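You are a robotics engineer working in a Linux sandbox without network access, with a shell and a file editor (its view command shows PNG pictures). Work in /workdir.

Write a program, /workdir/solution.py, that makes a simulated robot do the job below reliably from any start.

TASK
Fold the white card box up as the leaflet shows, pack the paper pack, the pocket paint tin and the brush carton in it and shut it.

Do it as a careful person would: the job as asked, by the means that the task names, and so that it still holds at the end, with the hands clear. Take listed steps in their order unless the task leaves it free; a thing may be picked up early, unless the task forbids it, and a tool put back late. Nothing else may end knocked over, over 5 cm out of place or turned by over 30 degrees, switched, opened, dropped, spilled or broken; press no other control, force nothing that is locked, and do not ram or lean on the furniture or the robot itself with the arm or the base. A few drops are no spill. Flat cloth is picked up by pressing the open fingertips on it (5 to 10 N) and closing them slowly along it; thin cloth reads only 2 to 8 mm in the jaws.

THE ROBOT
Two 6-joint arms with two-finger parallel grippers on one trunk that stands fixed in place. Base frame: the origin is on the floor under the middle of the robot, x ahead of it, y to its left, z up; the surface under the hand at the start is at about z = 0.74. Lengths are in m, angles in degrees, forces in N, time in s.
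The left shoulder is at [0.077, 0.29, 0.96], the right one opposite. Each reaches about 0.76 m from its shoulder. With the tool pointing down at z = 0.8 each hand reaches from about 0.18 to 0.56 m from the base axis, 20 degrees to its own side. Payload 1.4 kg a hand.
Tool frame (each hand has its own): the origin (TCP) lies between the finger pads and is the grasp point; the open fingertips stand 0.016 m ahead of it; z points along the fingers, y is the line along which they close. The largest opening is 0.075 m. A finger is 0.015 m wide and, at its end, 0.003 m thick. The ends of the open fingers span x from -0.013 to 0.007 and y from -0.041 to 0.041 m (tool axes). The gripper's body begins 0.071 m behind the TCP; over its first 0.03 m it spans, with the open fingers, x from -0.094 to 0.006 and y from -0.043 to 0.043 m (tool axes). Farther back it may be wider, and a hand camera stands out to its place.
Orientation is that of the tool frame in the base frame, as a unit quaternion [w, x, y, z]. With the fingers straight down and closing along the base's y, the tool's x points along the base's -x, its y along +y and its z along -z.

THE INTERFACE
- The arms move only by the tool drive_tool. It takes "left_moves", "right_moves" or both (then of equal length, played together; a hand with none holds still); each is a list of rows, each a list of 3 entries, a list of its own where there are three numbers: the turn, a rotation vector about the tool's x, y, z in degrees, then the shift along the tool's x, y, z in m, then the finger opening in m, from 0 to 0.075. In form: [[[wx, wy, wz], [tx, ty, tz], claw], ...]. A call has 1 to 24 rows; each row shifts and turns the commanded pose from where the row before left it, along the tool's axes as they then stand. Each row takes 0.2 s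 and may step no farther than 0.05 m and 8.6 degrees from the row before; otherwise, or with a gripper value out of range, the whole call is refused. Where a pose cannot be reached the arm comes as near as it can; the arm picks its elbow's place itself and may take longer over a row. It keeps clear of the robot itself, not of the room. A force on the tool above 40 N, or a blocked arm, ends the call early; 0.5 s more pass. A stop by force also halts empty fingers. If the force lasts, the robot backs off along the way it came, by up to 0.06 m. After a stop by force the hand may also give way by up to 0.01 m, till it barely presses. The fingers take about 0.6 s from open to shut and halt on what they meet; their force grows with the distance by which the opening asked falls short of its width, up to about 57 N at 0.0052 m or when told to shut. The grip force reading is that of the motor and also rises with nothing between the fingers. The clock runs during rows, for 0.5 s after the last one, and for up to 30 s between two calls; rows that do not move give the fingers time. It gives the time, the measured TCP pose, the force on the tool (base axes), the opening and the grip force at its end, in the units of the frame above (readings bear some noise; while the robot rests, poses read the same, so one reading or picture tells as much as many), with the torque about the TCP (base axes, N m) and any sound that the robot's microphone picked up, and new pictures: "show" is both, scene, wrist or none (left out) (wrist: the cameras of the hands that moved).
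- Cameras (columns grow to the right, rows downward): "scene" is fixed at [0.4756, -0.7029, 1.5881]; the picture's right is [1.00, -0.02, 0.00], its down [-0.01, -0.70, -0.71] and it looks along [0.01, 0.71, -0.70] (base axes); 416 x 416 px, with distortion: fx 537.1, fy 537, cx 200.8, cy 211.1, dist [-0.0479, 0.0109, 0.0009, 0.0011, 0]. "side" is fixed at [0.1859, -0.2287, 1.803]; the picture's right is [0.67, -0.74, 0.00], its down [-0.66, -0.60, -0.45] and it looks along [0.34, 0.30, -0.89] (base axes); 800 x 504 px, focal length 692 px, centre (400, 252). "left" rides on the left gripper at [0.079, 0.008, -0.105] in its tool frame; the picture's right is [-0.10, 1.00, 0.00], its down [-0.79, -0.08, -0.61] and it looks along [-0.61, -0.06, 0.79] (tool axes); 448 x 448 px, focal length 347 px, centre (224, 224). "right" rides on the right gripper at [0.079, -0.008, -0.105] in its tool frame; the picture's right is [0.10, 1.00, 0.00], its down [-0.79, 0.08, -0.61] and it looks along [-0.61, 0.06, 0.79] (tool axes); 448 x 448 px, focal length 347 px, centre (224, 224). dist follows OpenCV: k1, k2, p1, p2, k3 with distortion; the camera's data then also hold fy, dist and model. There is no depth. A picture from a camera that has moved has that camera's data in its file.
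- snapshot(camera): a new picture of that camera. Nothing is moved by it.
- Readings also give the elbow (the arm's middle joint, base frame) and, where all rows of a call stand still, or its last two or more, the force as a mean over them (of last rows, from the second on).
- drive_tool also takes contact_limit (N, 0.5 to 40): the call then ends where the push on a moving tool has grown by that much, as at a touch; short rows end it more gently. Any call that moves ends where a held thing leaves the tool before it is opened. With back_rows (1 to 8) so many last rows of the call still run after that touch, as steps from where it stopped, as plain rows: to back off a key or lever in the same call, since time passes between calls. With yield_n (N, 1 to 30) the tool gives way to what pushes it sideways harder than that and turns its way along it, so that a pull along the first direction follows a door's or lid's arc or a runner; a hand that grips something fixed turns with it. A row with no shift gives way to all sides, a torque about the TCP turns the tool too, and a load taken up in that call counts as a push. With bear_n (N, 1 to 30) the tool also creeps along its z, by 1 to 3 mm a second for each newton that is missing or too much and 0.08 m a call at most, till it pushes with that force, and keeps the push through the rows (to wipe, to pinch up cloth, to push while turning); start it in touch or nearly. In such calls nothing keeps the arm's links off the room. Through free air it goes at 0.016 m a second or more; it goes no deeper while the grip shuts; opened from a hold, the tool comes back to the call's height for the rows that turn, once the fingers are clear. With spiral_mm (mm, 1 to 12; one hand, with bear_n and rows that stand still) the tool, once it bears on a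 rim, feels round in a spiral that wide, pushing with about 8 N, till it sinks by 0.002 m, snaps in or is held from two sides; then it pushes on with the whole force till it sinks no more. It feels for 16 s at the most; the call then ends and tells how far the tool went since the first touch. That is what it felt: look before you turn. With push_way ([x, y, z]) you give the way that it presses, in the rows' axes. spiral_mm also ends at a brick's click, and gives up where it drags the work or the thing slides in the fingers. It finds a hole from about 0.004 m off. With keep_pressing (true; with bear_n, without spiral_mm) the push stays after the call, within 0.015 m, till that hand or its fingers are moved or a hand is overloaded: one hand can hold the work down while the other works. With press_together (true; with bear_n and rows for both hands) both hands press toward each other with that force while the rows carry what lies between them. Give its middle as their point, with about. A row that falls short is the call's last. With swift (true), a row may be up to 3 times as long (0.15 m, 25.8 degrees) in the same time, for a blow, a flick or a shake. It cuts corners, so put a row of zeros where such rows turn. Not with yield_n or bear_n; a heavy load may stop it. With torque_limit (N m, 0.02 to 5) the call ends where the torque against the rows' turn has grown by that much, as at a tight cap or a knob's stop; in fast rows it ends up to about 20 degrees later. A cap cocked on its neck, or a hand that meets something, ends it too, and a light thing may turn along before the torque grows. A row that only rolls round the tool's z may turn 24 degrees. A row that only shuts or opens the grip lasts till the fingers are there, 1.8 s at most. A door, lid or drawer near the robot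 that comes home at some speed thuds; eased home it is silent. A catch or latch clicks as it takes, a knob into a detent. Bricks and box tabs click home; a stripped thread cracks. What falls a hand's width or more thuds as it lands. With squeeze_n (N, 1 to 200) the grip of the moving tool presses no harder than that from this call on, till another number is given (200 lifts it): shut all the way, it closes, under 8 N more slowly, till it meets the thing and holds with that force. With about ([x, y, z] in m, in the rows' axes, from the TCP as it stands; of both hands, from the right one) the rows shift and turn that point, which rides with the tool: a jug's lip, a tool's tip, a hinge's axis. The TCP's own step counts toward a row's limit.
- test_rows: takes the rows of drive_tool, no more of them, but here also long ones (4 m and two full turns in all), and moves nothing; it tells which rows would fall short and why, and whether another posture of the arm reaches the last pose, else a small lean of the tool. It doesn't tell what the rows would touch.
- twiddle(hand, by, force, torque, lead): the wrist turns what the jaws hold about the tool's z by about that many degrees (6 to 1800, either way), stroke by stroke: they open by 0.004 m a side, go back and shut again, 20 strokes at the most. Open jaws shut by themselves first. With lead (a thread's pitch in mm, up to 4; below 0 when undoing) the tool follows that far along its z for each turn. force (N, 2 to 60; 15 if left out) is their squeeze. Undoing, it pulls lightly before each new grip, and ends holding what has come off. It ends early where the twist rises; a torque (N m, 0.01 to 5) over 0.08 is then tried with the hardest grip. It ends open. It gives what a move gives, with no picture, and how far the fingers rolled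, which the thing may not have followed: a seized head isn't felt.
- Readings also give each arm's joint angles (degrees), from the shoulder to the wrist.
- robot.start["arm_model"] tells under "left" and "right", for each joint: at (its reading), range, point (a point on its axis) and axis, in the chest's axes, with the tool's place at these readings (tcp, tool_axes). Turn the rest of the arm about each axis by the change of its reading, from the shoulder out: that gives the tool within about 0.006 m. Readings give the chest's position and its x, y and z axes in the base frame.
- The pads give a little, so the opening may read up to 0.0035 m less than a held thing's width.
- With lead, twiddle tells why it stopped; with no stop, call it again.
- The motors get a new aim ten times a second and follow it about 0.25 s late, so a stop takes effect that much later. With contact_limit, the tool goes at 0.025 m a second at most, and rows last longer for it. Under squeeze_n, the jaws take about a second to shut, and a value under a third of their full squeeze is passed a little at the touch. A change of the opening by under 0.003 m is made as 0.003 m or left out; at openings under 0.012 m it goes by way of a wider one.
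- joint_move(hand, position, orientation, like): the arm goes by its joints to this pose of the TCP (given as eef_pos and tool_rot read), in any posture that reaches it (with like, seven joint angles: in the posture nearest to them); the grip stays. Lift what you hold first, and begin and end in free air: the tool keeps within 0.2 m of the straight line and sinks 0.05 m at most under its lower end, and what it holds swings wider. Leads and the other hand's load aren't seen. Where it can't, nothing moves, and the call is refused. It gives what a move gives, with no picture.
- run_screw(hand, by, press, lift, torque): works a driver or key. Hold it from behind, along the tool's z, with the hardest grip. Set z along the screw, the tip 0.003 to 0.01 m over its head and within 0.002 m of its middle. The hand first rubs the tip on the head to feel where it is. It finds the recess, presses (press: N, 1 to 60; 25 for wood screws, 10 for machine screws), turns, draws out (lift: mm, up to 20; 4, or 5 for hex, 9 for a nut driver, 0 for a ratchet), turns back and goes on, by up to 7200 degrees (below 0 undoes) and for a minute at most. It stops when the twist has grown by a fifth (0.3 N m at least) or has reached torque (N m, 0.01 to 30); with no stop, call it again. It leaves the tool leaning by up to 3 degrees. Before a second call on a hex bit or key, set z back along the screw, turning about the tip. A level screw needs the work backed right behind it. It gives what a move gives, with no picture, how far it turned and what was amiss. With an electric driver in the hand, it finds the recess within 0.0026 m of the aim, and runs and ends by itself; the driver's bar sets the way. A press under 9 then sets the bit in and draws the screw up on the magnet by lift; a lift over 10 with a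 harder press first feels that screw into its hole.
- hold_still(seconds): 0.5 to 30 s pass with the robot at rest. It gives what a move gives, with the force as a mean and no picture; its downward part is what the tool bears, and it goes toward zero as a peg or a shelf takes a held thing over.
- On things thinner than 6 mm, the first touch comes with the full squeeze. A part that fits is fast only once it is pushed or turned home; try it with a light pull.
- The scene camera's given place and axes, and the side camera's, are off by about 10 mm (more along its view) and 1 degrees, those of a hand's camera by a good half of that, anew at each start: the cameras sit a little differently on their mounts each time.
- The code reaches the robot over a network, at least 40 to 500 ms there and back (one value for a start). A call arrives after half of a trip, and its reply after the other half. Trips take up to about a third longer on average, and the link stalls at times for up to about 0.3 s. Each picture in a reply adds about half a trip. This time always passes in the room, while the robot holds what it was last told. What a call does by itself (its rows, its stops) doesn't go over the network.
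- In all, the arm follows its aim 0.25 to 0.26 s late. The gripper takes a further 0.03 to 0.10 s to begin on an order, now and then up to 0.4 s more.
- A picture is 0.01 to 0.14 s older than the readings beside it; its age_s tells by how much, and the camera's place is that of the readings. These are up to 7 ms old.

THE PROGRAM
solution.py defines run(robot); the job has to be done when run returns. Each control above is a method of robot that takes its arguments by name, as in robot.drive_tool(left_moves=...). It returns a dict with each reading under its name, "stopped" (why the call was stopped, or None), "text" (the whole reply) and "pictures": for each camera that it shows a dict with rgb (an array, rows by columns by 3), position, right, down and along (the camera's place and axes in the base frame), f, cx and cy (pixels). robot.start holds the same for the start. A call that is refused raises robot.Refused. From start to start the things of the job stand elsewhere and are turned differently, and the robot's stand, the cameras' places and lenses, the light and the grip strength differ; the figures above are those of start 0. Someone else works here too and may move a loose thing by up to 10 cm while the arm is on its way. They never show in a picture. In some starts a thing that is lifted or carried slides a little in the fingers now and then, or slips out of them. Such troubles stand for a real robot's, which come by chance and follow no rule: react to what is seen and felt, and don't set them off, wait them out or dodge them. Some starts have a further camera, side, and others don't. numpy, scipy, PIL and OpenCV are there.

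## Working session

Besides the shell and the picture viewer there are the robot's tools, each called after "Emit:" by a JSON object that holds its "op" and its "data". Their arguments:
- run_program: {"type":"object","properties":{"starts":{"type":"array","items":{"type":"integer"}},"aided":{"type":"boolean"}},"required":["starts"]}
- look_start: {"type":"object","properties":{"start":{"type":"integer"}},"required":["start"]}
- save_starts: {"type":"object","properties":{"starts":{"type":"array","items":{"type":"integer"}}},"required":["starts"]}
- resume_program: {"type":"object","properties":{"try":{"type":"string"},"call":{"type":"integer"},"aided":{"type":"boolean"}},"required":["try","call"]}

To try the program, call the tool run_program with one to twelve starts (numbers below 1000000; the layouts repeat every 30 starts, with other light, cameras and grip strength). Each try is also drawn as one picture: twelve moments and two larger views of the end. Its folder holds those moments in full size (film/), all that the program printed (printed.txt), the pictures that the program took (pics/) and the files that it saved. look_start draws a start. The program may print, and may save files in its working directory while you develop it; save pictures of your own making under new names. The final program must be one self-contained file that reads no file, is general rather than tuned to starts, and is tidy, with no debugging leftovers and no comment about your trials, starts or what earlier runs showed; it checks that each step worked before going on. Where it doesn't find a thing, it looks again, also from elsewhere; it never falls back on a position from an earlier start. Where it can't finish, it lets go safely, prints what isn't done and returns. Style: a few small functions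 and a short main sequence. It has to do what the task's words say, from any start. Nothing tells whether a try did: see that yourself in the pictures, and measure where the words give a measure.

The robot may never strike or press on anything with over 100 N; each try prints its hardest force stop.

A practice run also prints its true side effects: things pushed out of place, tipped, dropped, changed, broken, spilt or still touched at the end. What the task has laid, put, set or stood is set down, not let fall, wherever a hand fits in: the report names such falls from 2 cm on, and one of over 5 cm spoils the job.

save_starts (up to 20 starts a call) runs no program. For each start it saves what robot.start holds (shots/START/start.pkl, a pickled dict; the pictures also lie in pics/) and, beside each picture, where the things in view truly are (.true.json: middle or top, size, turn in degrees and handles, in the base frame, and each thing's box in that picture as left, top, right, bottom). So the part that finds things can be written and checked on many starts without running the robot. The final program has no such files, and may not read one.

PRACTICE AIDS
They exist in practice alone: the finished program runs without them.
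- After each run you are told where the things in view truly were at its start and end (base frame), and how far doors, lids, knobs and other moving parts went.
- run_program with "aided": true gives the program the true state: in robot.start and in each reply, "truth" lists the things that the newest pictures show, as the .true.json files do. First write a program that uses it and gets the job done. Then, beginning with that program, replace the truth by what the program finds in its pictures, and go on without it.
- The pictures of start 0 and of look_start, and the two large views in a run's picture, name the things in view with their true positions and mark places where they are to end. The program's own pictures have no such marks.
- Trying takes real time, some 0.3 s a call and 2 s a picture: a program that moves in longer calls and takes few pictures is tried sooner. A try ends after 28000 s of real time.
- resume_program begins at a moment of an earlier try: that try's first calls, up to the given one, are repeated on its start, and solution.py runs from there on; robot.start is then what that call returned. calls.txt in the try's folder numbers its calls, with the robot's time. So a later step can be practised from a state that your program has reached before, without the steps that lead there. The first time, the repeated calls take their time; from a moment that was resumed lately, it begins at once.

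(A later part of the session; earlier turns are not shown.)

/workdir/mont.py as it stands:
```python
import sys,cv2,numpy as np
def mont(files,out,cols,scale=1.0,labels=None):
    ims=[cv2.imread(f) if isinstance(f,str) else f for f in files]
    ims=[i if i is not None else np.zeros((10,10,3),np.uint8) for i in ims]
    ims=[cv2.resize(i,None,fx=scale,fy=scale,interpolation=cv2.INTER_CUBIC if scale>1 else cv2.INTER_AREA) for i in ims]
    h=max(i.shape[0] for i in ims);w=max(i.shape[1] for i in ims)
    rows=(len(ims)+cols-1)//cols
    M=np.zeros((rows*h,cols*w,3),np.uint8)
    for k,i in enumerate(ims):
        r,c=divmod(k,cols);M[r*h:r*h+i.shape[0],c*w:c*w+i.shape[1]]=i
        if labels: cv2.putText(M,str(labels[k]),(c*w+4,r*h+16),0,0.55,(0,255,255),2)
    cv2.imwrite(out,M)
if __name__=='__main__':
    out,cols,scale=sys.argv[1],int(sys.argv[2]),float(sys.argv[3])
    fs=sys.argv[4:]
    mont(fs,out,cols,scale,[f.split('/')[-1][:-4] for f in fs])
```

View /workdir/v/a.png

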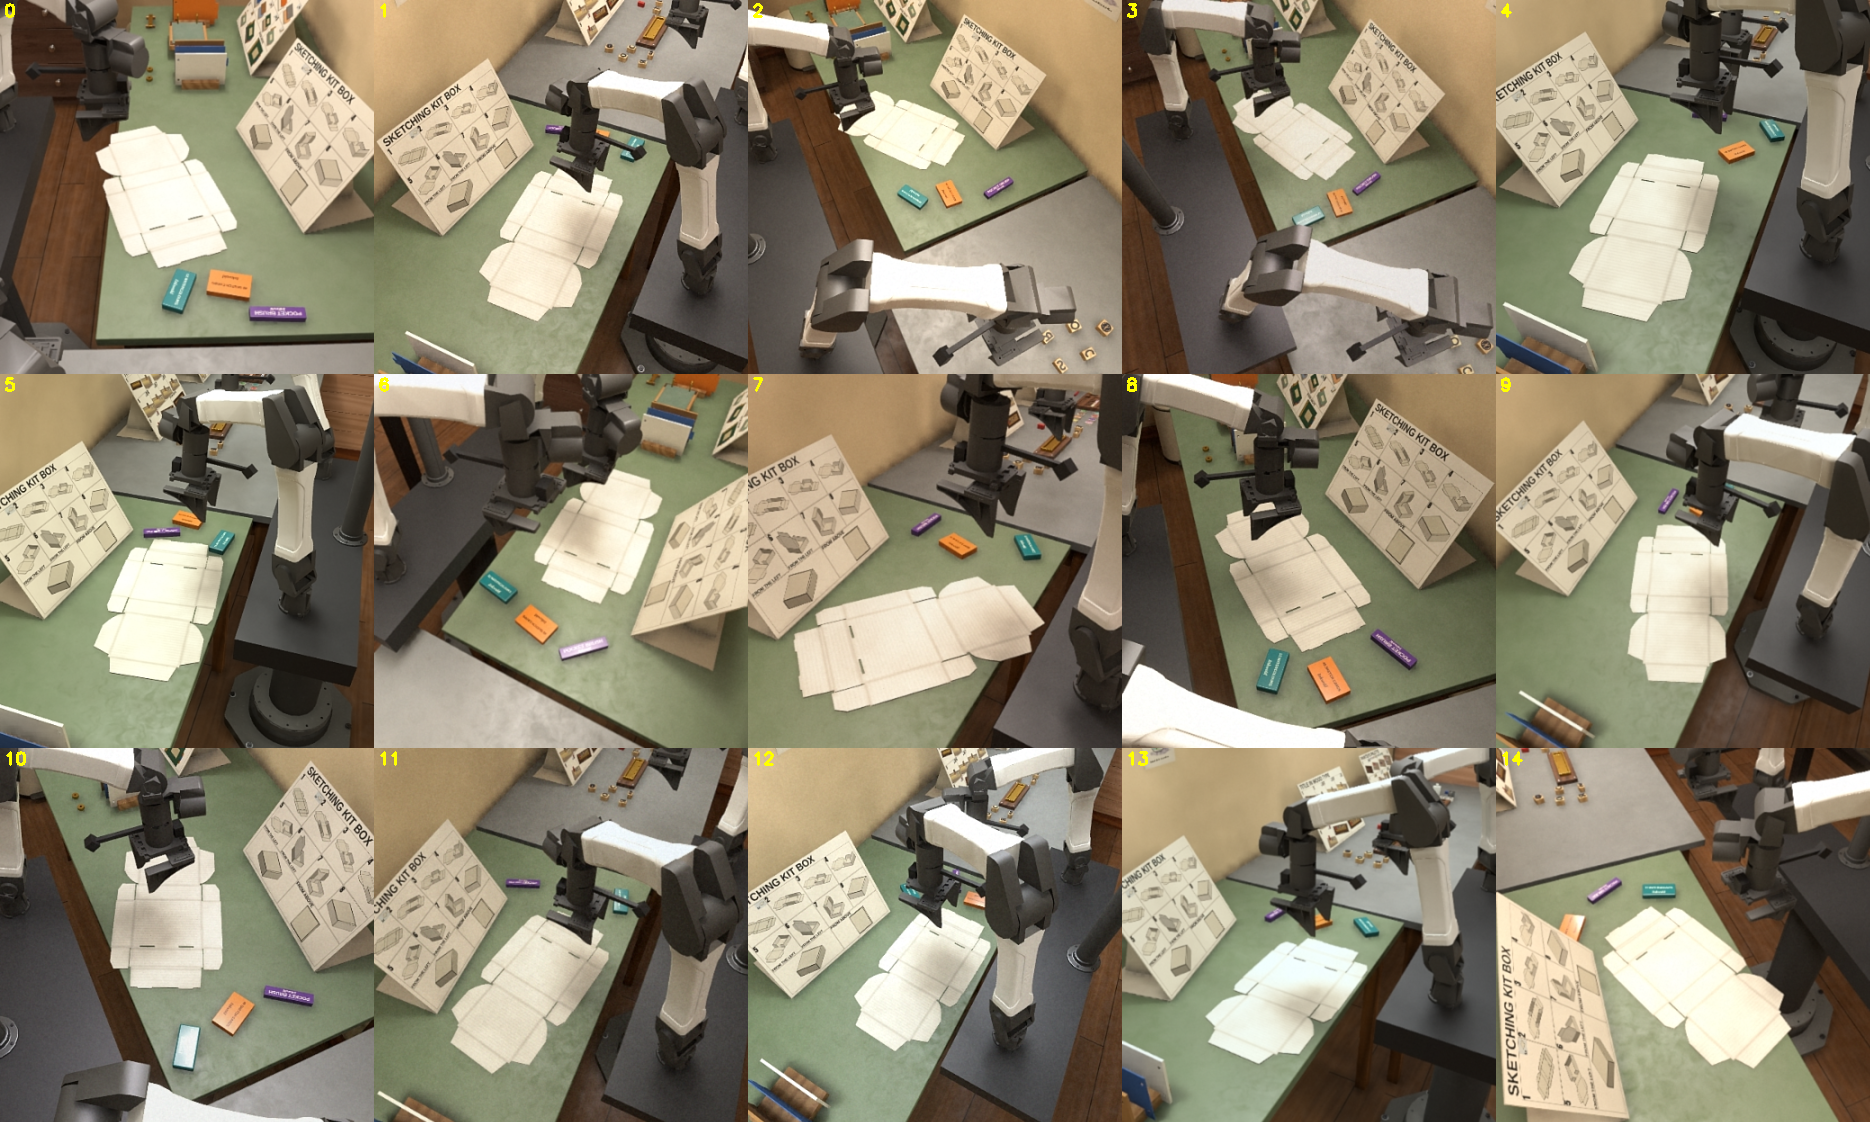

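View /workdir/v/b.png

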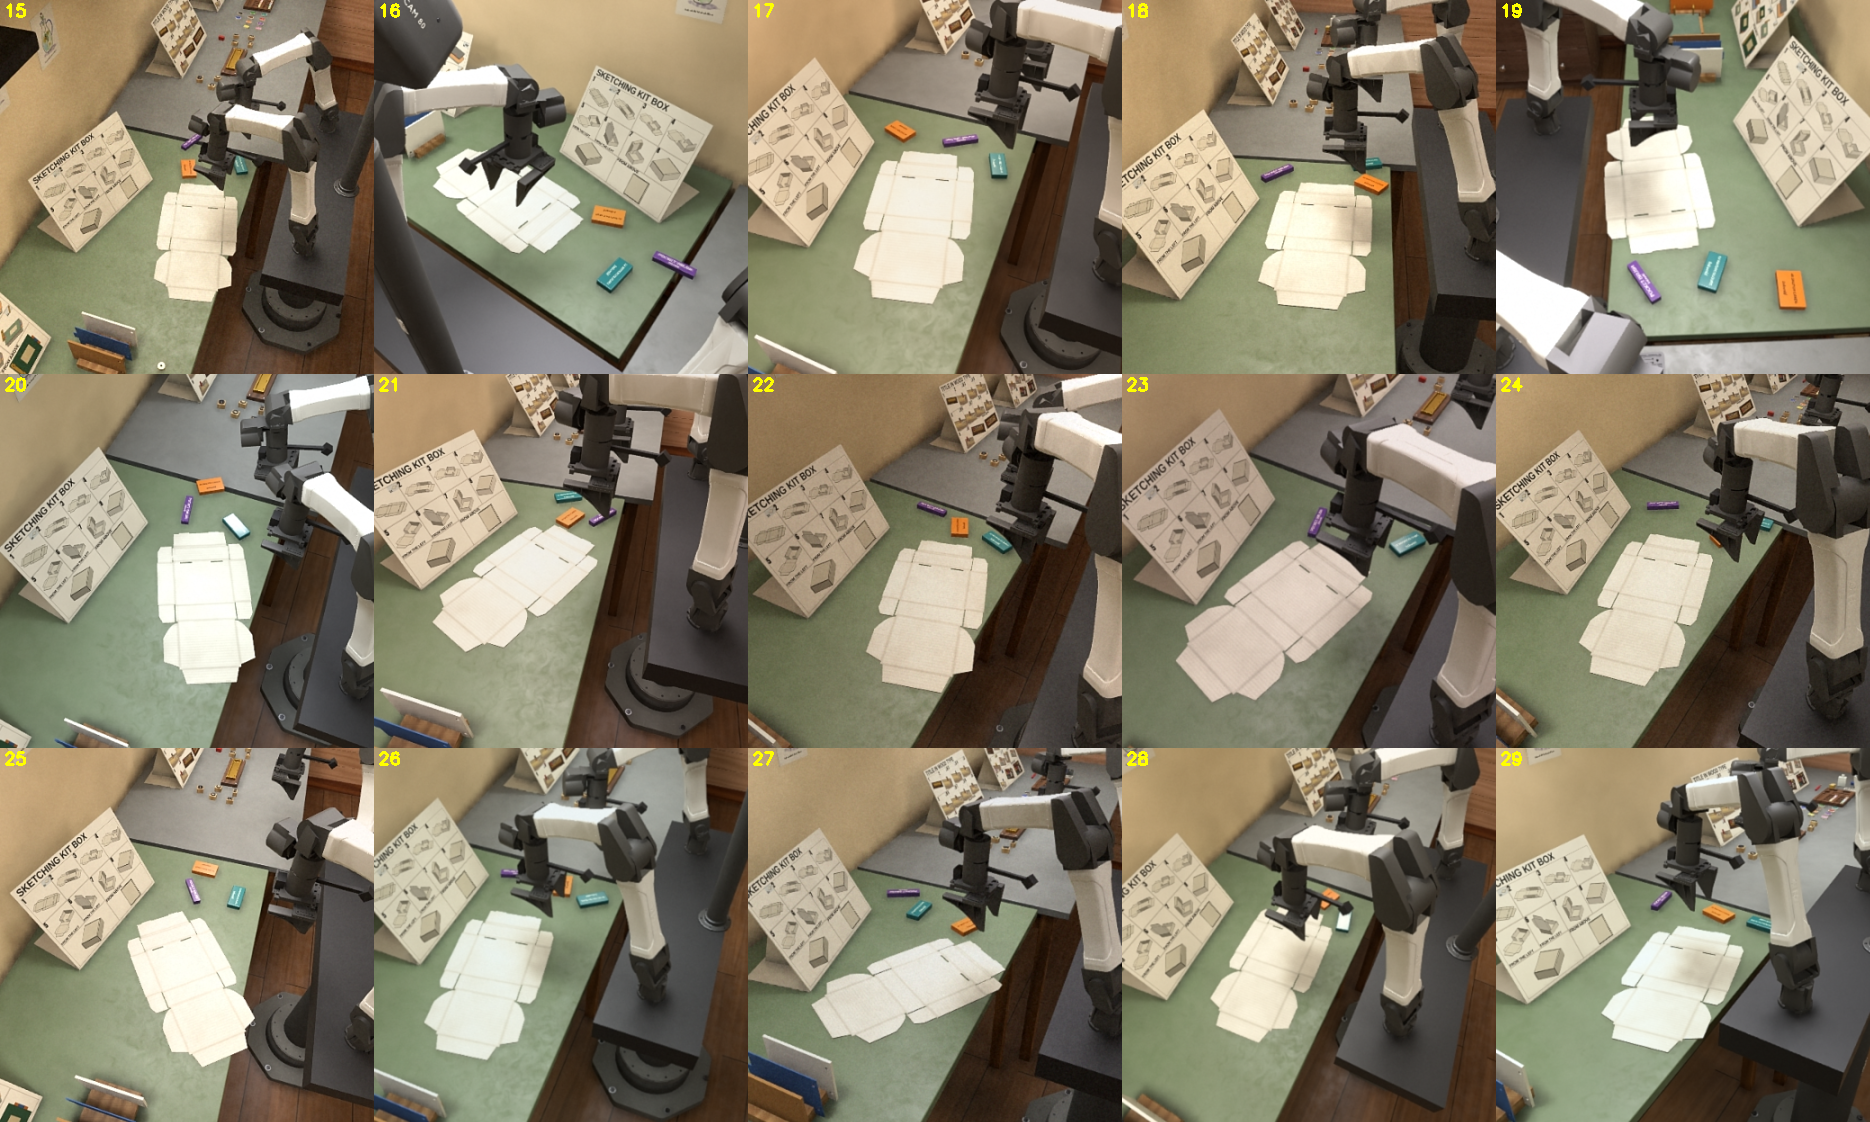

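View /workdir/v/c.png

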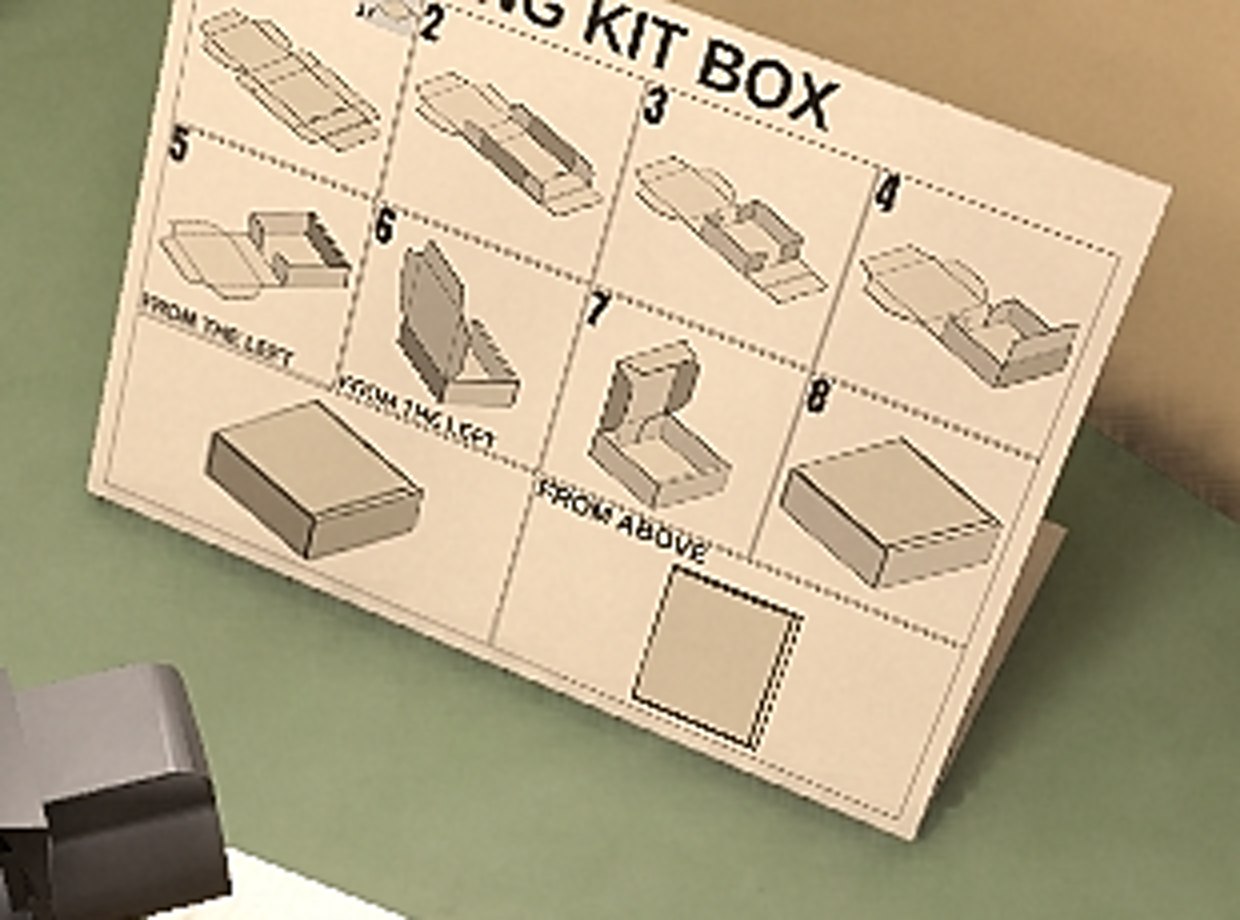

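```bash
cd /workdir; python3 - <<'E'
import json,pickle,os,numpy as np
from collections import defaultdict
acc=defaultdict(list)
for i in range(30):
    T={}
    for c in ['scene','side','left','right']:
        for t in json.load(open(f'/workdir/shots/{i}/pics/000_{c}.true.json'))['things']: T[t['name']]=t
    b=T['white card box'];c=np.array(b['centre']);
    ax=np.array(T['white card box back wall']['pivot'])-np.array(T['white card box front wall']['pivot']) if 'white card box front wall' in T and 'white card box back wall' in T else None
    y=np.radians(b['yaw'])
    R=np.array([[np.cos(y),-np.sin(y),0],[np.sin(y),np.cos(y),0],[0,0,1]])
    for n,t in T.items():
        if n.startswith('white card box') and 'pivot' in t:
            h=t.get('handles',[[np.nan]*3])[0]
            acc[n].append(np.r_[R.T@(t['centre']-c),R.T@(t['pivot']-c),R.T@t['axis'],R.T@(h-c),t['now'],t['shut_open']])
        elif n.endswith('inside'): acc[n].append(np.r_[R.T@(t['top']-c),t['size']])
np.set_printoptions(precision=4,suppress=True,linewidth=200)
for n,v in acc.items(): print(n,len(v),'\n   ',np.mean(v,0),'\n   ',np.std(v,0))
E
python3 -c "
from mont import *
mont(['shots/%d/pics/000_side.png'%i for i in [2,7,14,22,25,27]],'v/a.png',2,1.0,[2,7,14,22,25,27])
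"
```

```text
white card box inside 30 
    [0.     0.0017 0.002  0.146  0.116 ] 
    [0.0004 0.0005 0.     0.     0.    ]
white card box left side 30 
    [-0.1117 -0.      0.     -0.0865 -0.0001  0.     -0.0005  1.0001  0.         nan     nan     nan  0.     90.      0.    ] 
    [0.0004 0.0007 0.     0.0005 0.0006 0.     0.0044 0.003  0.        nan    nan    nan 0.     0.     0.    ]
white card box left back ear 30 
    [-0.1116  0.1011  0.     -0.1123  0.0731  0.      1.0001  0.0005  0.     -0.1016  0.1226  0.      0.     90.      0.    ] 
    [0.0008 0.0007 0.     0.0007 0.0007 0.     0.003  0.0044 0.     0.0008 0.0007 0.     0.     0.     0.    ]
white card box left front ear 29 
    [-0.1114 -0.1025  0.     -0.1122 -0.0732  0.     -1.     -0.0005  0.     -0.1013 -0.1253  0.      0.     90.      0.    ] 
    [0.0007 0.0006 0.     0.0005 0.0007 0.     0.003  0.0045 0.     0.0007 0.0007 0.     0.     0.     0.    ]
white card box back wall 30 
    [-0.0001  0.1018  0.     -0.      0.0766  0.      1.0001  0.0005  0.         nan     nan     nan  0.     90.      0.    ] 
    [0.0007 0.0004 0.     0.0006 0.0004 0.     0.003  0.0044 0.        nan    nan    nan 0.     0.     0.    ]
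white card box left lid wing 26 
    [-0.1012  0.2013  0.     -0.0821  0.1983  0.     -0.0003  1.0003  0.     -0.1161  0.2129  0.      0.     90.      0.    ] 
    [0.0012 0.0006 0.     0.0012 0.0006 0.     0.0044 0.003  0.     0.0012 0.0008 0.     0.     0.     0.    ]
white card box front wall 29 
    [-0.     -0.1019  0.     -0.0001 -0.0765  0.     -1.0002 -0.0002  0.         nan     nan     nan  0.     90.      0.    ] 
    [0.0006 0.0005 0.     0.0005 0.0005 0.     0.003  0.0042 0.        nan    nan    nan 0.     0.     0.    ]
white card box lid 27 
    [ 0.0001  0.1982  0.     -0.0001  0.1265  0.      0.9998  0.      0.         nan     nan     nan  0.     90.      0.    ] 
    [0.0011 0.0004 0.     0.0008 0.0004 0.     0.0029 0.0044 0.        nan    nan    nan 0.     0.     0.    ]
white card box wall top 27 
    [-0.     -0.1303  0.     -0.     -0.1266  0.     -1.0002 -0.0002  0.         nan     nan     nan  0.     90.      0.    ] 
    [0.0007 0.0004 0.     0.0006 0.0004 0.     0.0031 0.0044 0.        nan    nan    nan 0.     0.     0.    ]
white card box inner wall 26 
    [ 0.0001 -0.1582  0.      0.     -0.1335  0.     -1.0002 -0.0004  0.      0.0001 -0.1747  0.      0.     90.      0.    ] 
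    [0.0007 0.0004 0.     0.0007 0.0004 0.     0.0031 0.0044 0.     0.0009 0.0005 0.     0.     0.     0.    ]
white card box right side 26 
    [ 0.1116  0.0001  0.      0.0864  0.0001  0.      0.0008 -1.0002  0.         nan     nan     nan  0.     90.      0.    ] 
    [0.0004 0.0007 0.     0.0003 0.0006 0.     0.004  0.0031 0.        nan    nan    nan 0.     0.     0.    ]
white card box right back ear 23 
    [ 0.1114  0.1014  0.      0.1122  0.0734  0.      1.0006  0.0009  0.      0.107   0.1228  0.      0.     90.      0.    ] 
    [0.0007 0.0008 0.     0.0006 0.0008 0.     0.0028 0.004  0.     0.0007 0.0007 0.     0.     0.     0.    ]
white card box lid flap 7 
    [ 0.0004  0.2902  0.      0.0003  0.2696  0.      0.9999 -0.0005  0.      0.0005  0.3037  0.      0.     90.      0.    ] 
    [0.0015 0.0004 0.     0.0015 0.0005 0.     0.0022 0.0048 0.     0.0015 0.0005 0.     0.     0.     0.    ]
white card box right lid wing 3 
    [ 0.1017  0.2016  0.      0.0825  0.1985  0.     -0.0009 -1.0002  0.      0.1167  0.2134  0.      0.     90.      0.    ] 
    [0.0011 0.0005 0.     0.0014 0.0005 0.     0.0019 0.0018 0.     0.0012 0.0005 0.     0.     0.     0.    ]
white card box right front ear 13 
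    [ 0.1118 -0.1023  0.      0.1124 -0.0732  0.     -1.     -0.0007  0.      0.1074 -0.1251  0.      0.     90.      0.    ] 
    [0.0005 0.0007 0.     0.0005 0.0007 0.     0.0036 0.0045 0.     0.0005 0.0007 0.     0.     0.     0.    ]
```

View /workdir/v/a.png

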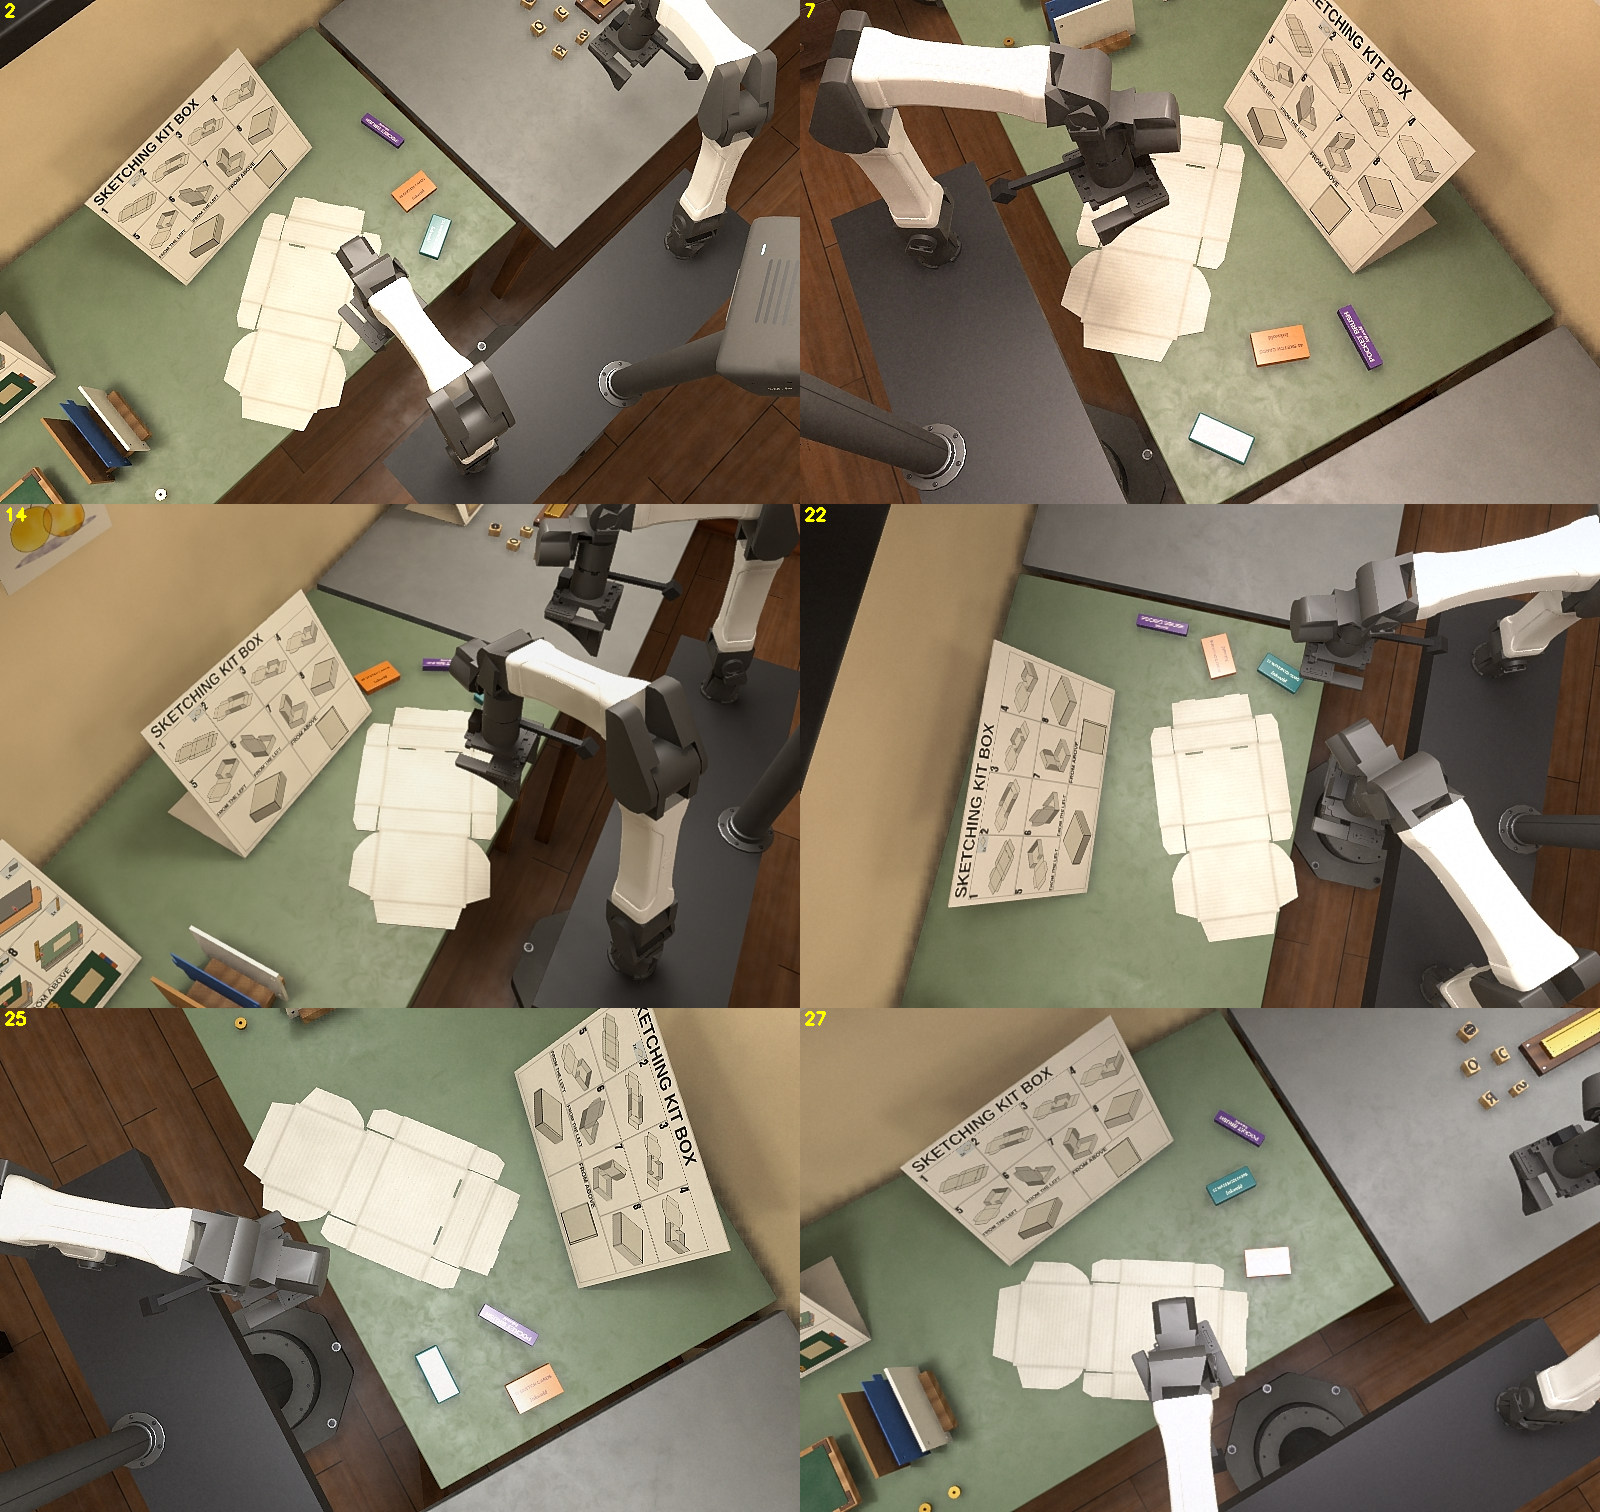

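```bash
cd /workdir; cat > solution.py <<'E'
import numpy as np, os, sys, time
from scipy.spatial.transform import Rotation as Rot
def run(robot):
    print(os.getcwd(), __file__, os.listdir('.'), os.path.exists('/workdir/mont.py'))
    print([a for a in dir(robot) if not a.startswith('_')])
    print(robot.start.keys())
    z=[[0,0,0],[0,0,0],0.075]
    for i in range(2):
        r=robot.drive_tool(left_moves=[z,z],show=None) if False else robot.drive_tool(left_moves=[z,z])
        print(r['text']); print(r.keys())
    for i in range(3):
        r=robot.drive_tool(left_moves=[[[0,0,0],[-0.03,0,0],0.075]])
        print(r['time'],r['left_eef_pos'],r['left_tool_rot'],r['left_ft_force'])
    for i in range(3):
        r=robot.drive_tool(left_moves=[[[0,0,0],[0.03,0,0],0.075]])
        print(r['time'],r['left_eef_pos'],r['left_tool_rot'],r['left_ft_force'])
    for i in range(8):
        r=robot.drive_tool(left_moves=[[[0,0,0],[-0.002,0,0],0.075]])
        print(r['time'],r['left_eef_pos'],r['left_tool_rot'],r['left_ft_force'])
    for i in range(8):
        r=robot.drive_tool(left_moves=[[[0,0,0],[0,0,0.002],0.075]])
        print(r['time'],r['left_eef_pos'],r['left_tool_rot'],r['left_ft_force'])
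    r=robot.drive_tool(left_moves=[[[0,0,0],[-0.03,0,0.04],0.0]]*4,show='both')
    print(r['text']); print(r.get('truth'))
    r=robot.drive_tool(left_moves=[[[0,0,0],[0,0,0.01],0.0]]*10,contact_limit=5,show='wrist')
    print(r['text'])
    r=robot.drive_tool(left_moves=[[[0,0,0],[0,0,0.0],0.0]]*3)
    print(r['text'])
    r=robot.snapshot(camera='side')
    print(r['text'],r.keys())
    print(robot.test_rows(left_moves=[[[0,0,0],[-0.4,0,0],0.0]]))
    r=robot.drive_tool(left_moves=[[[0,0,0],[0,0,-0.02],0.0]]*3)
    print(r['text'])
E
```

```text
(no output)
```

Emit:
{"op": "run_program", "data": {"starts": [0], "aided": true}}

```text
start 0: the program ran to its end; ended at 27 s after 30 calls; force stops 0; side effects: none; picture: runs/003_start0/film.png
truly, at the start (base frame, m): white card box middle [0.475, 0.132, 0.741], turned 18.0 degrees; paper pack middle [0.602, -0.117, 0.748], turned 168.0 degrees; white card box inside top [0.474, 0.134, 0.743], turned 18.0 degrees; pocket paint tin middle [0.498, -0.129, 0.749], turned -110.0 degrees; brush carton middle [0.69, -0.188, 0.748], turned 177.0 degrees; white card box left side middle [0.368, 0.097, 0.741], turned to 0.0 degrees (shut 90.0, open 0.0); white card box left back ear middle [0.337, 0.194, 0.741], turned to 0.0 degrees (shut 90.0, open 0.0); white card box left front ear middle [0.401, 0.0, 0.741], turned to -0.0 degrees (shut 90.0, open 0.0); white card box back wall middle [0.443, 0.229, 0.741], turned to -0.0 degrees (shut 90.0, open 0.0); white card box left lid wing middle [0.316, 0.292, 0.741], turned to 0.0 degrees (shut 90.0, open 0.0); white card box front wall middle [0.506, 0.035, 0.741], turned to -0.0 degrees (shut 90.0, open 0.0); white card box lid middle [0.413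, 0.32, 0.741], turned to -0.0 degrees (shut 90.0, open 0.0); white card box wall top middle [0.515, 0.008, 0.741], turned to -0.0 degrees (shut 90.0, open 0.0); white card box inner wall middle [0.524, -0.018, 0.741], turned to -0.0 degrees (shut 90.0, open 0.0); white card box right side middle [0.581, 0.167, 0.741], turned to -0.0 degrees (shut 90.0, open 0.0); white card box right back ear middle [0.549, 0.263, 0.741], turned to 0.0 degrees (shut 90.0, open 0.0)
truly, at the end (base frame, m): white card box middle [0.475, 0.132, 0.742], turned 18.0 degrees; paper pack middle [0.602, -0.117, 0.748], turned 168.0 degrees; white card box inside top [0.474, 0.134, 0.743], turned 18.0 degrees; pocket paint tin middle [0.498, -0.129, 0.749], turned -110.0 degrees; brush carton middle [0.69, -0.188, 0.748], turned 177.0 degrees; white card box left side middle [0.368, 0.097, 0.742], turned to 0.0 degrees (shut 90.0, open 0.0); white card box front wall middle [0.506, 0.035, 0.741], turned to -0.0 degrees (shut 90.0, open 0.0); white card box back wall middle [0.443, 0.229, 0.742], turned to -0.0 degrees (shut 90.0, open 0.0); white card box left front ear middle [0.401, 0.0, 0.742], turned to -0.0 degrees (shut 90.0, open 0.0); white card box wall top middle [0.515, 0.008, 0.741], turned to -0.0 degrees (shut 90.0, open 0.0); white card box left back ear middle [0.337, 0.194, 0.742], turned to 0.0 degrees (shut 90.0, open 0.0); white card box right side middle [0.581, 0.167, 0.742], turned to -0.0 degrees (shut 90.0, open 0.0); white card box inner wall middle [0.524, -0.018, 0.741], turned to 0.0 degrees (shut 90.0, open 0.0); white card box right front ear middle [0.612, 0.069, 0.741], turned to -0.0 degrees (shut 90.0, open 0.0); white card box right back ear middle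 [0.549, 0.263, 0.742], turned to 0.0 degrees (shut 90.0, open 0.0); white card box lid middle [0.413, 0.32, 0.741], turned to -0.0 degrees (shut 90.0, open 0.0)
truly, parts that move: white card box left side turns from 90 (shut) to 0 (open) degrees: 0 at the start, 0 to 0 on the way, 0 at the end; white card box left back ear turns from 90 (shut) to 0 (open) degrees: 0 at the start, 0 to 0 on the way, 0 at the end; white card box left front ear turns from 90 (shut) to 0 (open) degrees: -0 at the start, -0 to -0 on the way, -0 at the end; white card box back wall turns from 90 (shut) to 0 (open) degrees: -0 at the start, -0 to -0 on the way, -0 at the end; white card box left lid wing turns from 90 (shut) to 0 (open) degrees: 0 at the start, 0 to 0 on the way, 0 at the end; white card box front wall turns from 90 (shut) to 0 (open) degrees: -0 at the start, -0 to -0 on the way, -0 at the end; white card box lid turns from 90 (shut) to 0 (open) degrees: -0 at the start, -0 to -0 on the way, -0 at the end; white card box wall top turns from 90 (shut) to 0 (open) degrees: -0 at the start, -0 to -0 on the way, -0 at the end
[90.0, 0.0]}, {'name': 'white card box left front ear', 'centre': [0.401, 0.0, 0.742], 'handles': [[0.417, -0.019, 0.742]], 'moves': 'turns', 'axis': [-0.95, -0.31, 0.0], 'pivot': [0.391, 0.028, 0.742], 'now': -0.0, 'shut_open': [90.0, 0.0]}, {'name': 'white card box wall top', 'centre': [0.515, 0.008, 0.741], 'moves': 'turns', 'axis': [-0.95, -0.31, 0.0], 'pivot': [0.514, 0.012, 0.741], 'now': -0.0, 'shut_open': [90.0, 0.0]}, {'name': 'white card box left back ear', 'centre': [0.337, 0.194, 0.742], 'handles': [[0.34, 0.217, 0.742]], 'moves': 'turns', 'axis': [0.95, 0.31, 0.0], 'pivot': [0.345, 0.167, 0.742], 'now': 0.0, 'shut_open': [90.0, 0.0]}, {'name':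 'white card box right side', 'centre': [0.581, 0.167, 0.741], 'moves': 'turns', 'axis': [0.31, -0.95, 0.0], 'pivot': [0.557, 0.159, 0.741], 'now': -0.0, 'shut_open': [90.0, 0.0]}, {'name': 'white card box inner wall', 'centre': [0.524, -0.018, 0.741], 'handles': [[0.529, -0.034, 0.741]], 'moves': 'turns', 'axis': [-0.95, -0.31, 0.0], 'pivot': [0.516, 0.005, 0.741], 'now': -0.0, 'shut_open': [90.0, 0.0]}, {'name': 'white card box right front ear', 'centre': [0.612, 0.069, 0.741], 'handles': [[0.615, 0.047, 0.741]], 'moves': 'turns', 'axis': [-0.95, -0.31, 0.0], 'pivot': [0.604, 0.098, 0.742], 'now': -0.0, 'shut_open': [90.0, 0.0]}, {'name': 'white card box right back ear', 'centre': [0.549, 0.263, 0.742], 'handles': [[0.538, 0.282, 0.742]], 'moves': 'turns', 'axis': [0.95, 0.31, 0.0], 'pivot': [0.558, 0.237, 0.741], 'now': 0.0, 'shut_open': [90.0, 0.0]}, {'name': 'white card box lid', 'centre': [0.413, 0.32, 0.741], 'moves': 'turns', 'axis': [0.95, 0.31, 0.0], 'pivot': [0.435, 0.252, 0.741], 'now': -0.0, 'shut_open': [90.0, 0.0]}], 'pictures': {}}
time: 27.4
left_eef_pos: [0.4426, 0.1141, 0.8055]
left_tool_rot: [0.008, 0.0, 1.0, -0.007]
left_ft_force: [-0.3, 0.9, -1.1]
left_wrist_torque: [-0.02, -0.07, 0.02]
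left_grip_width: 0.0
left_grip_force: 43.7
left_joint angles: [23.4, 50.1, 0.0, 72.9, 55.8, 89.6, 23.4]
left_elbow: [0.2639, 0.212, 1.129]
right_eef_pos: [0.263, -0.4647, 0.9989]
right_tool_rot: [-0.002, 0.003, 1.0, -0.002]
right_ft_force: [-0.7, 0.5, -0.5]
right_wrist_torque: [-0.03, 0.02, 0.0]
right_grip_width: 0.075
right_grip_force: 0.0
right_joint angles: [-33.6, 5.5, 0.0, 94.5, 80.0, 90.2, -33.3]
right_elbow: [0.098, -0.3248, 1.2232]
left joints allow a turn about the tool's z of: [140.0, -90.0]
chest position: [-0.0001, 0.0, 0.96]
chest axes: [[1.0, 0.0, 0.0], [0.0, 1.0, 0.0], [0.0, 0.0, 1.0]]
```

```bash
cd /workdir; ls -R runs/003_start0 | head -50; cat runs/003_start0/calls.txt | head -40;  cut -c1-400 runs/003_start0/printed.txt | grep -v "^right\|chest\|elbow" | head -120
```

```text
runs/003_start0:
calls.txt
film
film.png
pics
printed.txt
solution.py

runs/003_start0/film:
00_0s.png
01_5s.png
02_5s.png
03_11s.png
04_11s.png
05_16s.png
06_16s.png
07_21s.png
08_21s.png
09_26s.png
10_26s.png
11_27s.png

runs/003_start0/pics:
000_left.json
000_left.png
000_right.json
000_right.png
000_scene.json
000_scene.png
000_side.json
000_side.png
028_left.json
028_left.png
028_scene.json
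028_scene.png
029_left.json
029_left.png
032_side.json
032_side.png
1 1.0 s drive_tool
2 2.0 s drive_tool
3 2.8 s drive_tool
4 3.5 s drive_tool
5 4.3 s drive_tool
6 5.3 s drive_tool
7 6.1 s drive_tool
8 6.9 s drive_tool
9 7.7 s drive_tool
10 8.4 s drive_tool
11 9.2 s drive_tool
12 10.0 s drive_tool
13 10.8 s drive_tool
14 11.6 s drive_tool
15 12.4 s drive_tool
16 13.2 s drive_tool
17 13.9 s drive_tool
18 14.7 s drive_tool
19 15.5 s drive_tool
20 16.3 s drive_tool
21 17.1 s drive_tool
22 17.9 s drive_tool
23 18.6 s drive_tool
24 19.4 s drive_tool
25 20.8 s drive_tool
26 24.8 s drive_tool
27 26.0 s drive_tool
28 26.1 s snapshot
29 26.2 s test_rows
30 27.4 s drive_tool
/workdir/runs/003_start0 solution.py ['.link', 'solution.py', 'printed.txt', 'pics'] True
['Refused', 'start']
time: 1.0
left_eef_pos: [0.3112, 0.1203, 0.9918]
left_tool_rot: [0.001, 0.002, 1.0, -0.006]
left_ft_force: [0.8, -0.2, -0.3]
left_mean force: [-0.11, -0.24, -0.02]
left_wrist_torque: [0.0, -0.01, -0.02]
left_grip_width: 0.075
left_grip_force: 0.0
left_joint angles: [31.1, 15.9, 0.0, 83.8, 79.9, 89.5, 30.9]
left joints allow a turn about the tool's z of: [160.0, -90.0]
time: 2.0
left_eef_pos: [0.3112, 0.1203, 0.9918]
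left_tool_rot: [0.001, 0.002, 1.0, -0.006]
left_ft_force: [-0.1, -0.6, -0.3]
left_mean force: [-0.07, 0.1, 0.22]
left_wrist_torque: [-0.03, 0.02, -0.03]
left_grip_width: 0.075
left_grip_force: 0.1
left_joint angles: [31.1, 15.9, 0.0, 83.8, 79.9, 89.5, 30.9]
left joints allow a turn about the tool's z of: [160.0, -90.0]
2.8 [0.3384, 0.1189, 0.9919] [0.008, -0.004, 1.0, -0.009] [-2.6, 1.2, -1.7]
3.5 [0.37, 0.1174, 0.9922] [0.012, -0.004, 1.0, -0.011] [-3.5, 0.8, -1.7]
4.3 [0.3937, 0.1177, 0.9918] [0.011, -0.002, 1.0, -0.011] [-3.7, 1.9, -2.3]
5.3 [0.3643, 0.122, 0.9875] [-0.009, 0.004, 1.0, 0.0] [3.4, -1.4, 1.9]
6.1 [0.3341, 0.1224, 0.9888] [-0.012, 0.008, 1.0, 0.002] [2.1, -1.3, 1.8]
6.9 [0.3052, 0.1228, 0.9901] [-0.01, 0.008, 1.0, 0.0] [2.2, -1.9, 1.6]
7.7 [0.3059, 0.1217, 0.9901] [-0.006, 0.004, 1.0, -0.003] [1.6, -1.0, 0.7]
8.4 [0.3062, 0.1221, 0.9901] [-0.006, 0.004, 1.0, -0.002] [1.0, 0.1, -0.2]
9.2 [0.3062, 0.1224, 0.9898] [-0.006, 0.003, 1.0, -0.002] [-1.4, 0.8, -1.0]
10.0 [0.3067, 0.1232, 0.9898] [-0.006, 0.002, 1.0, -0.002] [-2.1, 1.4, -1.9]
10.8 [0.3073, 0.1231, 0.9904] [-0.005, 0.002, 1.0, -0.003] [-3.2, 0.5, -1.1]
11.6 [0.3093, 0.1227, 0.9915] [-0.002, 0.001, 1.0, -0.004] [-2.9, 1.5, -2.0]
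12.4 [0.3115, 0.1215, 0.9915] [-0.001, 0.0, 1.0, -0.004] [-3.0, 1.4, -2.2]
13.2 [0.3145, 0.1215, 0.9914] [-0.001, 0.0, 1.0, -0.005] [-3.0, 0.8, -2.2]
13.9 [0.3146, 0.1214, 0.9914] [0.0, 0.001, 1.0, -0.005] [-2.6, 0.3, -1.2]
14.7 [0.3149, 0.121, 0.9911] [0.001, 0.001, 1.0, -0.006] [-1.9, 0.0, -0.6]
15.5 [0.3165, 0.12, 0.9909] [0.004, 0.001, 1.0, -0.008] [-0.5, 0.8, 0.7]
16.3 [0.3186, 0.1189, 0.9904] [0.009, 0.001, 1.0, -0.01] [0.4, -0.3, 0.1]
17.1 [0.3189, 0.1187, 0.9888] [0.009, 0.001, 1.0, -0.01] [0.2, -1.1, 1.9]
17.9 [0.3186, 0.1188, 0.9863] [0.008, 0.001, 1.0, -0.01] [0.4, -0.4, 0.8]
18.6 [0.3186, 0.1188, 0.9848] [0.008, 0.001, 1.0, -0.01] [0.0, -1.0, 1.7]
19.4 [0.3188, 0.1188, 0.9823] [0.008, 0.001, 1.0, -0.01] [-0.1, -0.6, 2.0]
time: 20.8
left_eef_pos: [0.4303, 0.1198, 0.8177]
left_tool_rot: [-0.009, -0.004, 1.0, 0.0]
left_ft_force: [-2.7, 1.5, -0.4]
left_wrist_torque: [0.01, 0.11, 0.0]
left_grip_width: 0.0
left_grip_force: 43.6
left_joint angles: [23.4, 47.9, 0.0, 74.2, 58.7, 89.6, 23.8]
left joints allow a turn about the tool's z of: [140.0, -90.0]
[{'name': 'white card box', 'centre': [0.475, 0.132, 0.741], 'size': [0.173, 0.153, 0.003], 'yaw': 18.0, 'tilt': 0, 'foot_top_z': [0.74, 0.743]}, {'name': 'paper pack', 'centre': [0.602, -0.117, 0.748], 'size': [0.088, 0.055, 0.016], 'yaw': 168.0, 'tilt': 0, 'foot_top_z': [0.74, 0.756]}, {'name': 'white card box inside', 'top': [0.474, 0.134, 0.743], 'size': [0.146, 0.116], 'yaw': 18.0}, {'name': 
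time: 24.8
left_eef_pos: [0.4461, 0.1123, 0.7597]
left_tool_rot: [0.012, 0.0, 1.0, -0.01]
left_ft_force: [0.6, 0.9, 2.7]
left_wrist_torque: [-0.03, 0.02, -0.01]
left_grip_width: 0.0
left_grip_force: 43.7
left_joint angles: [23.4, 54.7, 0.0, 75.3, 48.3, 89.6, 23.4]
left joints allow a turn about the tool's z of: [140.0, -90.0]
stopped in row 8 (left hand): the force on the tool changed by as much as was asked; the commanded pose now lies on the row's line, as far along as the tool got
time: 26.0
left_eef_pos: [0.4461, 0.1123, 0.7597]
left_tool_rot: [0.012, 0.0, 1.0, -0.01]
left_ft_force: [-0.9, 0.2, 1.9]
left_mean force: [0.26, 0.09, 2.17]
left_wrist_torque: [-0.03, -0.01, -0.02]
left_grip_width: 0.0
left_grip_force: 44.1
left_joint angles: [23.4, 54.7, 0.0, 75.3, 48.3, 89.6, 23.4]
left joints allow a turn about the tool's z of: [140.0, -90.0]
taken dict_keys(['stopped', 'text', 'taken', 'truth', 'pictures'])
{'stopped': None, 'text': "left hand would fall short: row 1 (row 1: the arm can't take that pose from this posture; short by 0.321 m and 0.0 degrees; no clear posture reaches the last pose from here)", 'left hand would fall short': "row 1 (row 1: the arm can't take that pose from this posture; short by 0.321 m and 0.0 degrees; no clear posture reaches the last pose from here)", 'truth': [{'name':
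time: 27.4
left_eef_pos: [0.4426, 0.1141, 0.8055]
left_tool_rot: [0.008, 0.0, 1.0, -0.007]
left_ft_force: [-0.3, 0.9, -1.1]
left_wrist_torque: [-0.02, -0.07, 0.02]
left_grip_width: 0.0
left_grip_force: 43.7
left_joint angles: [23.4, 50.1, 0.0, 72.9, 55.8, 89.6, 23.4]
left joints allow a turn about the tool's z of: [140.0, -90.0]
```

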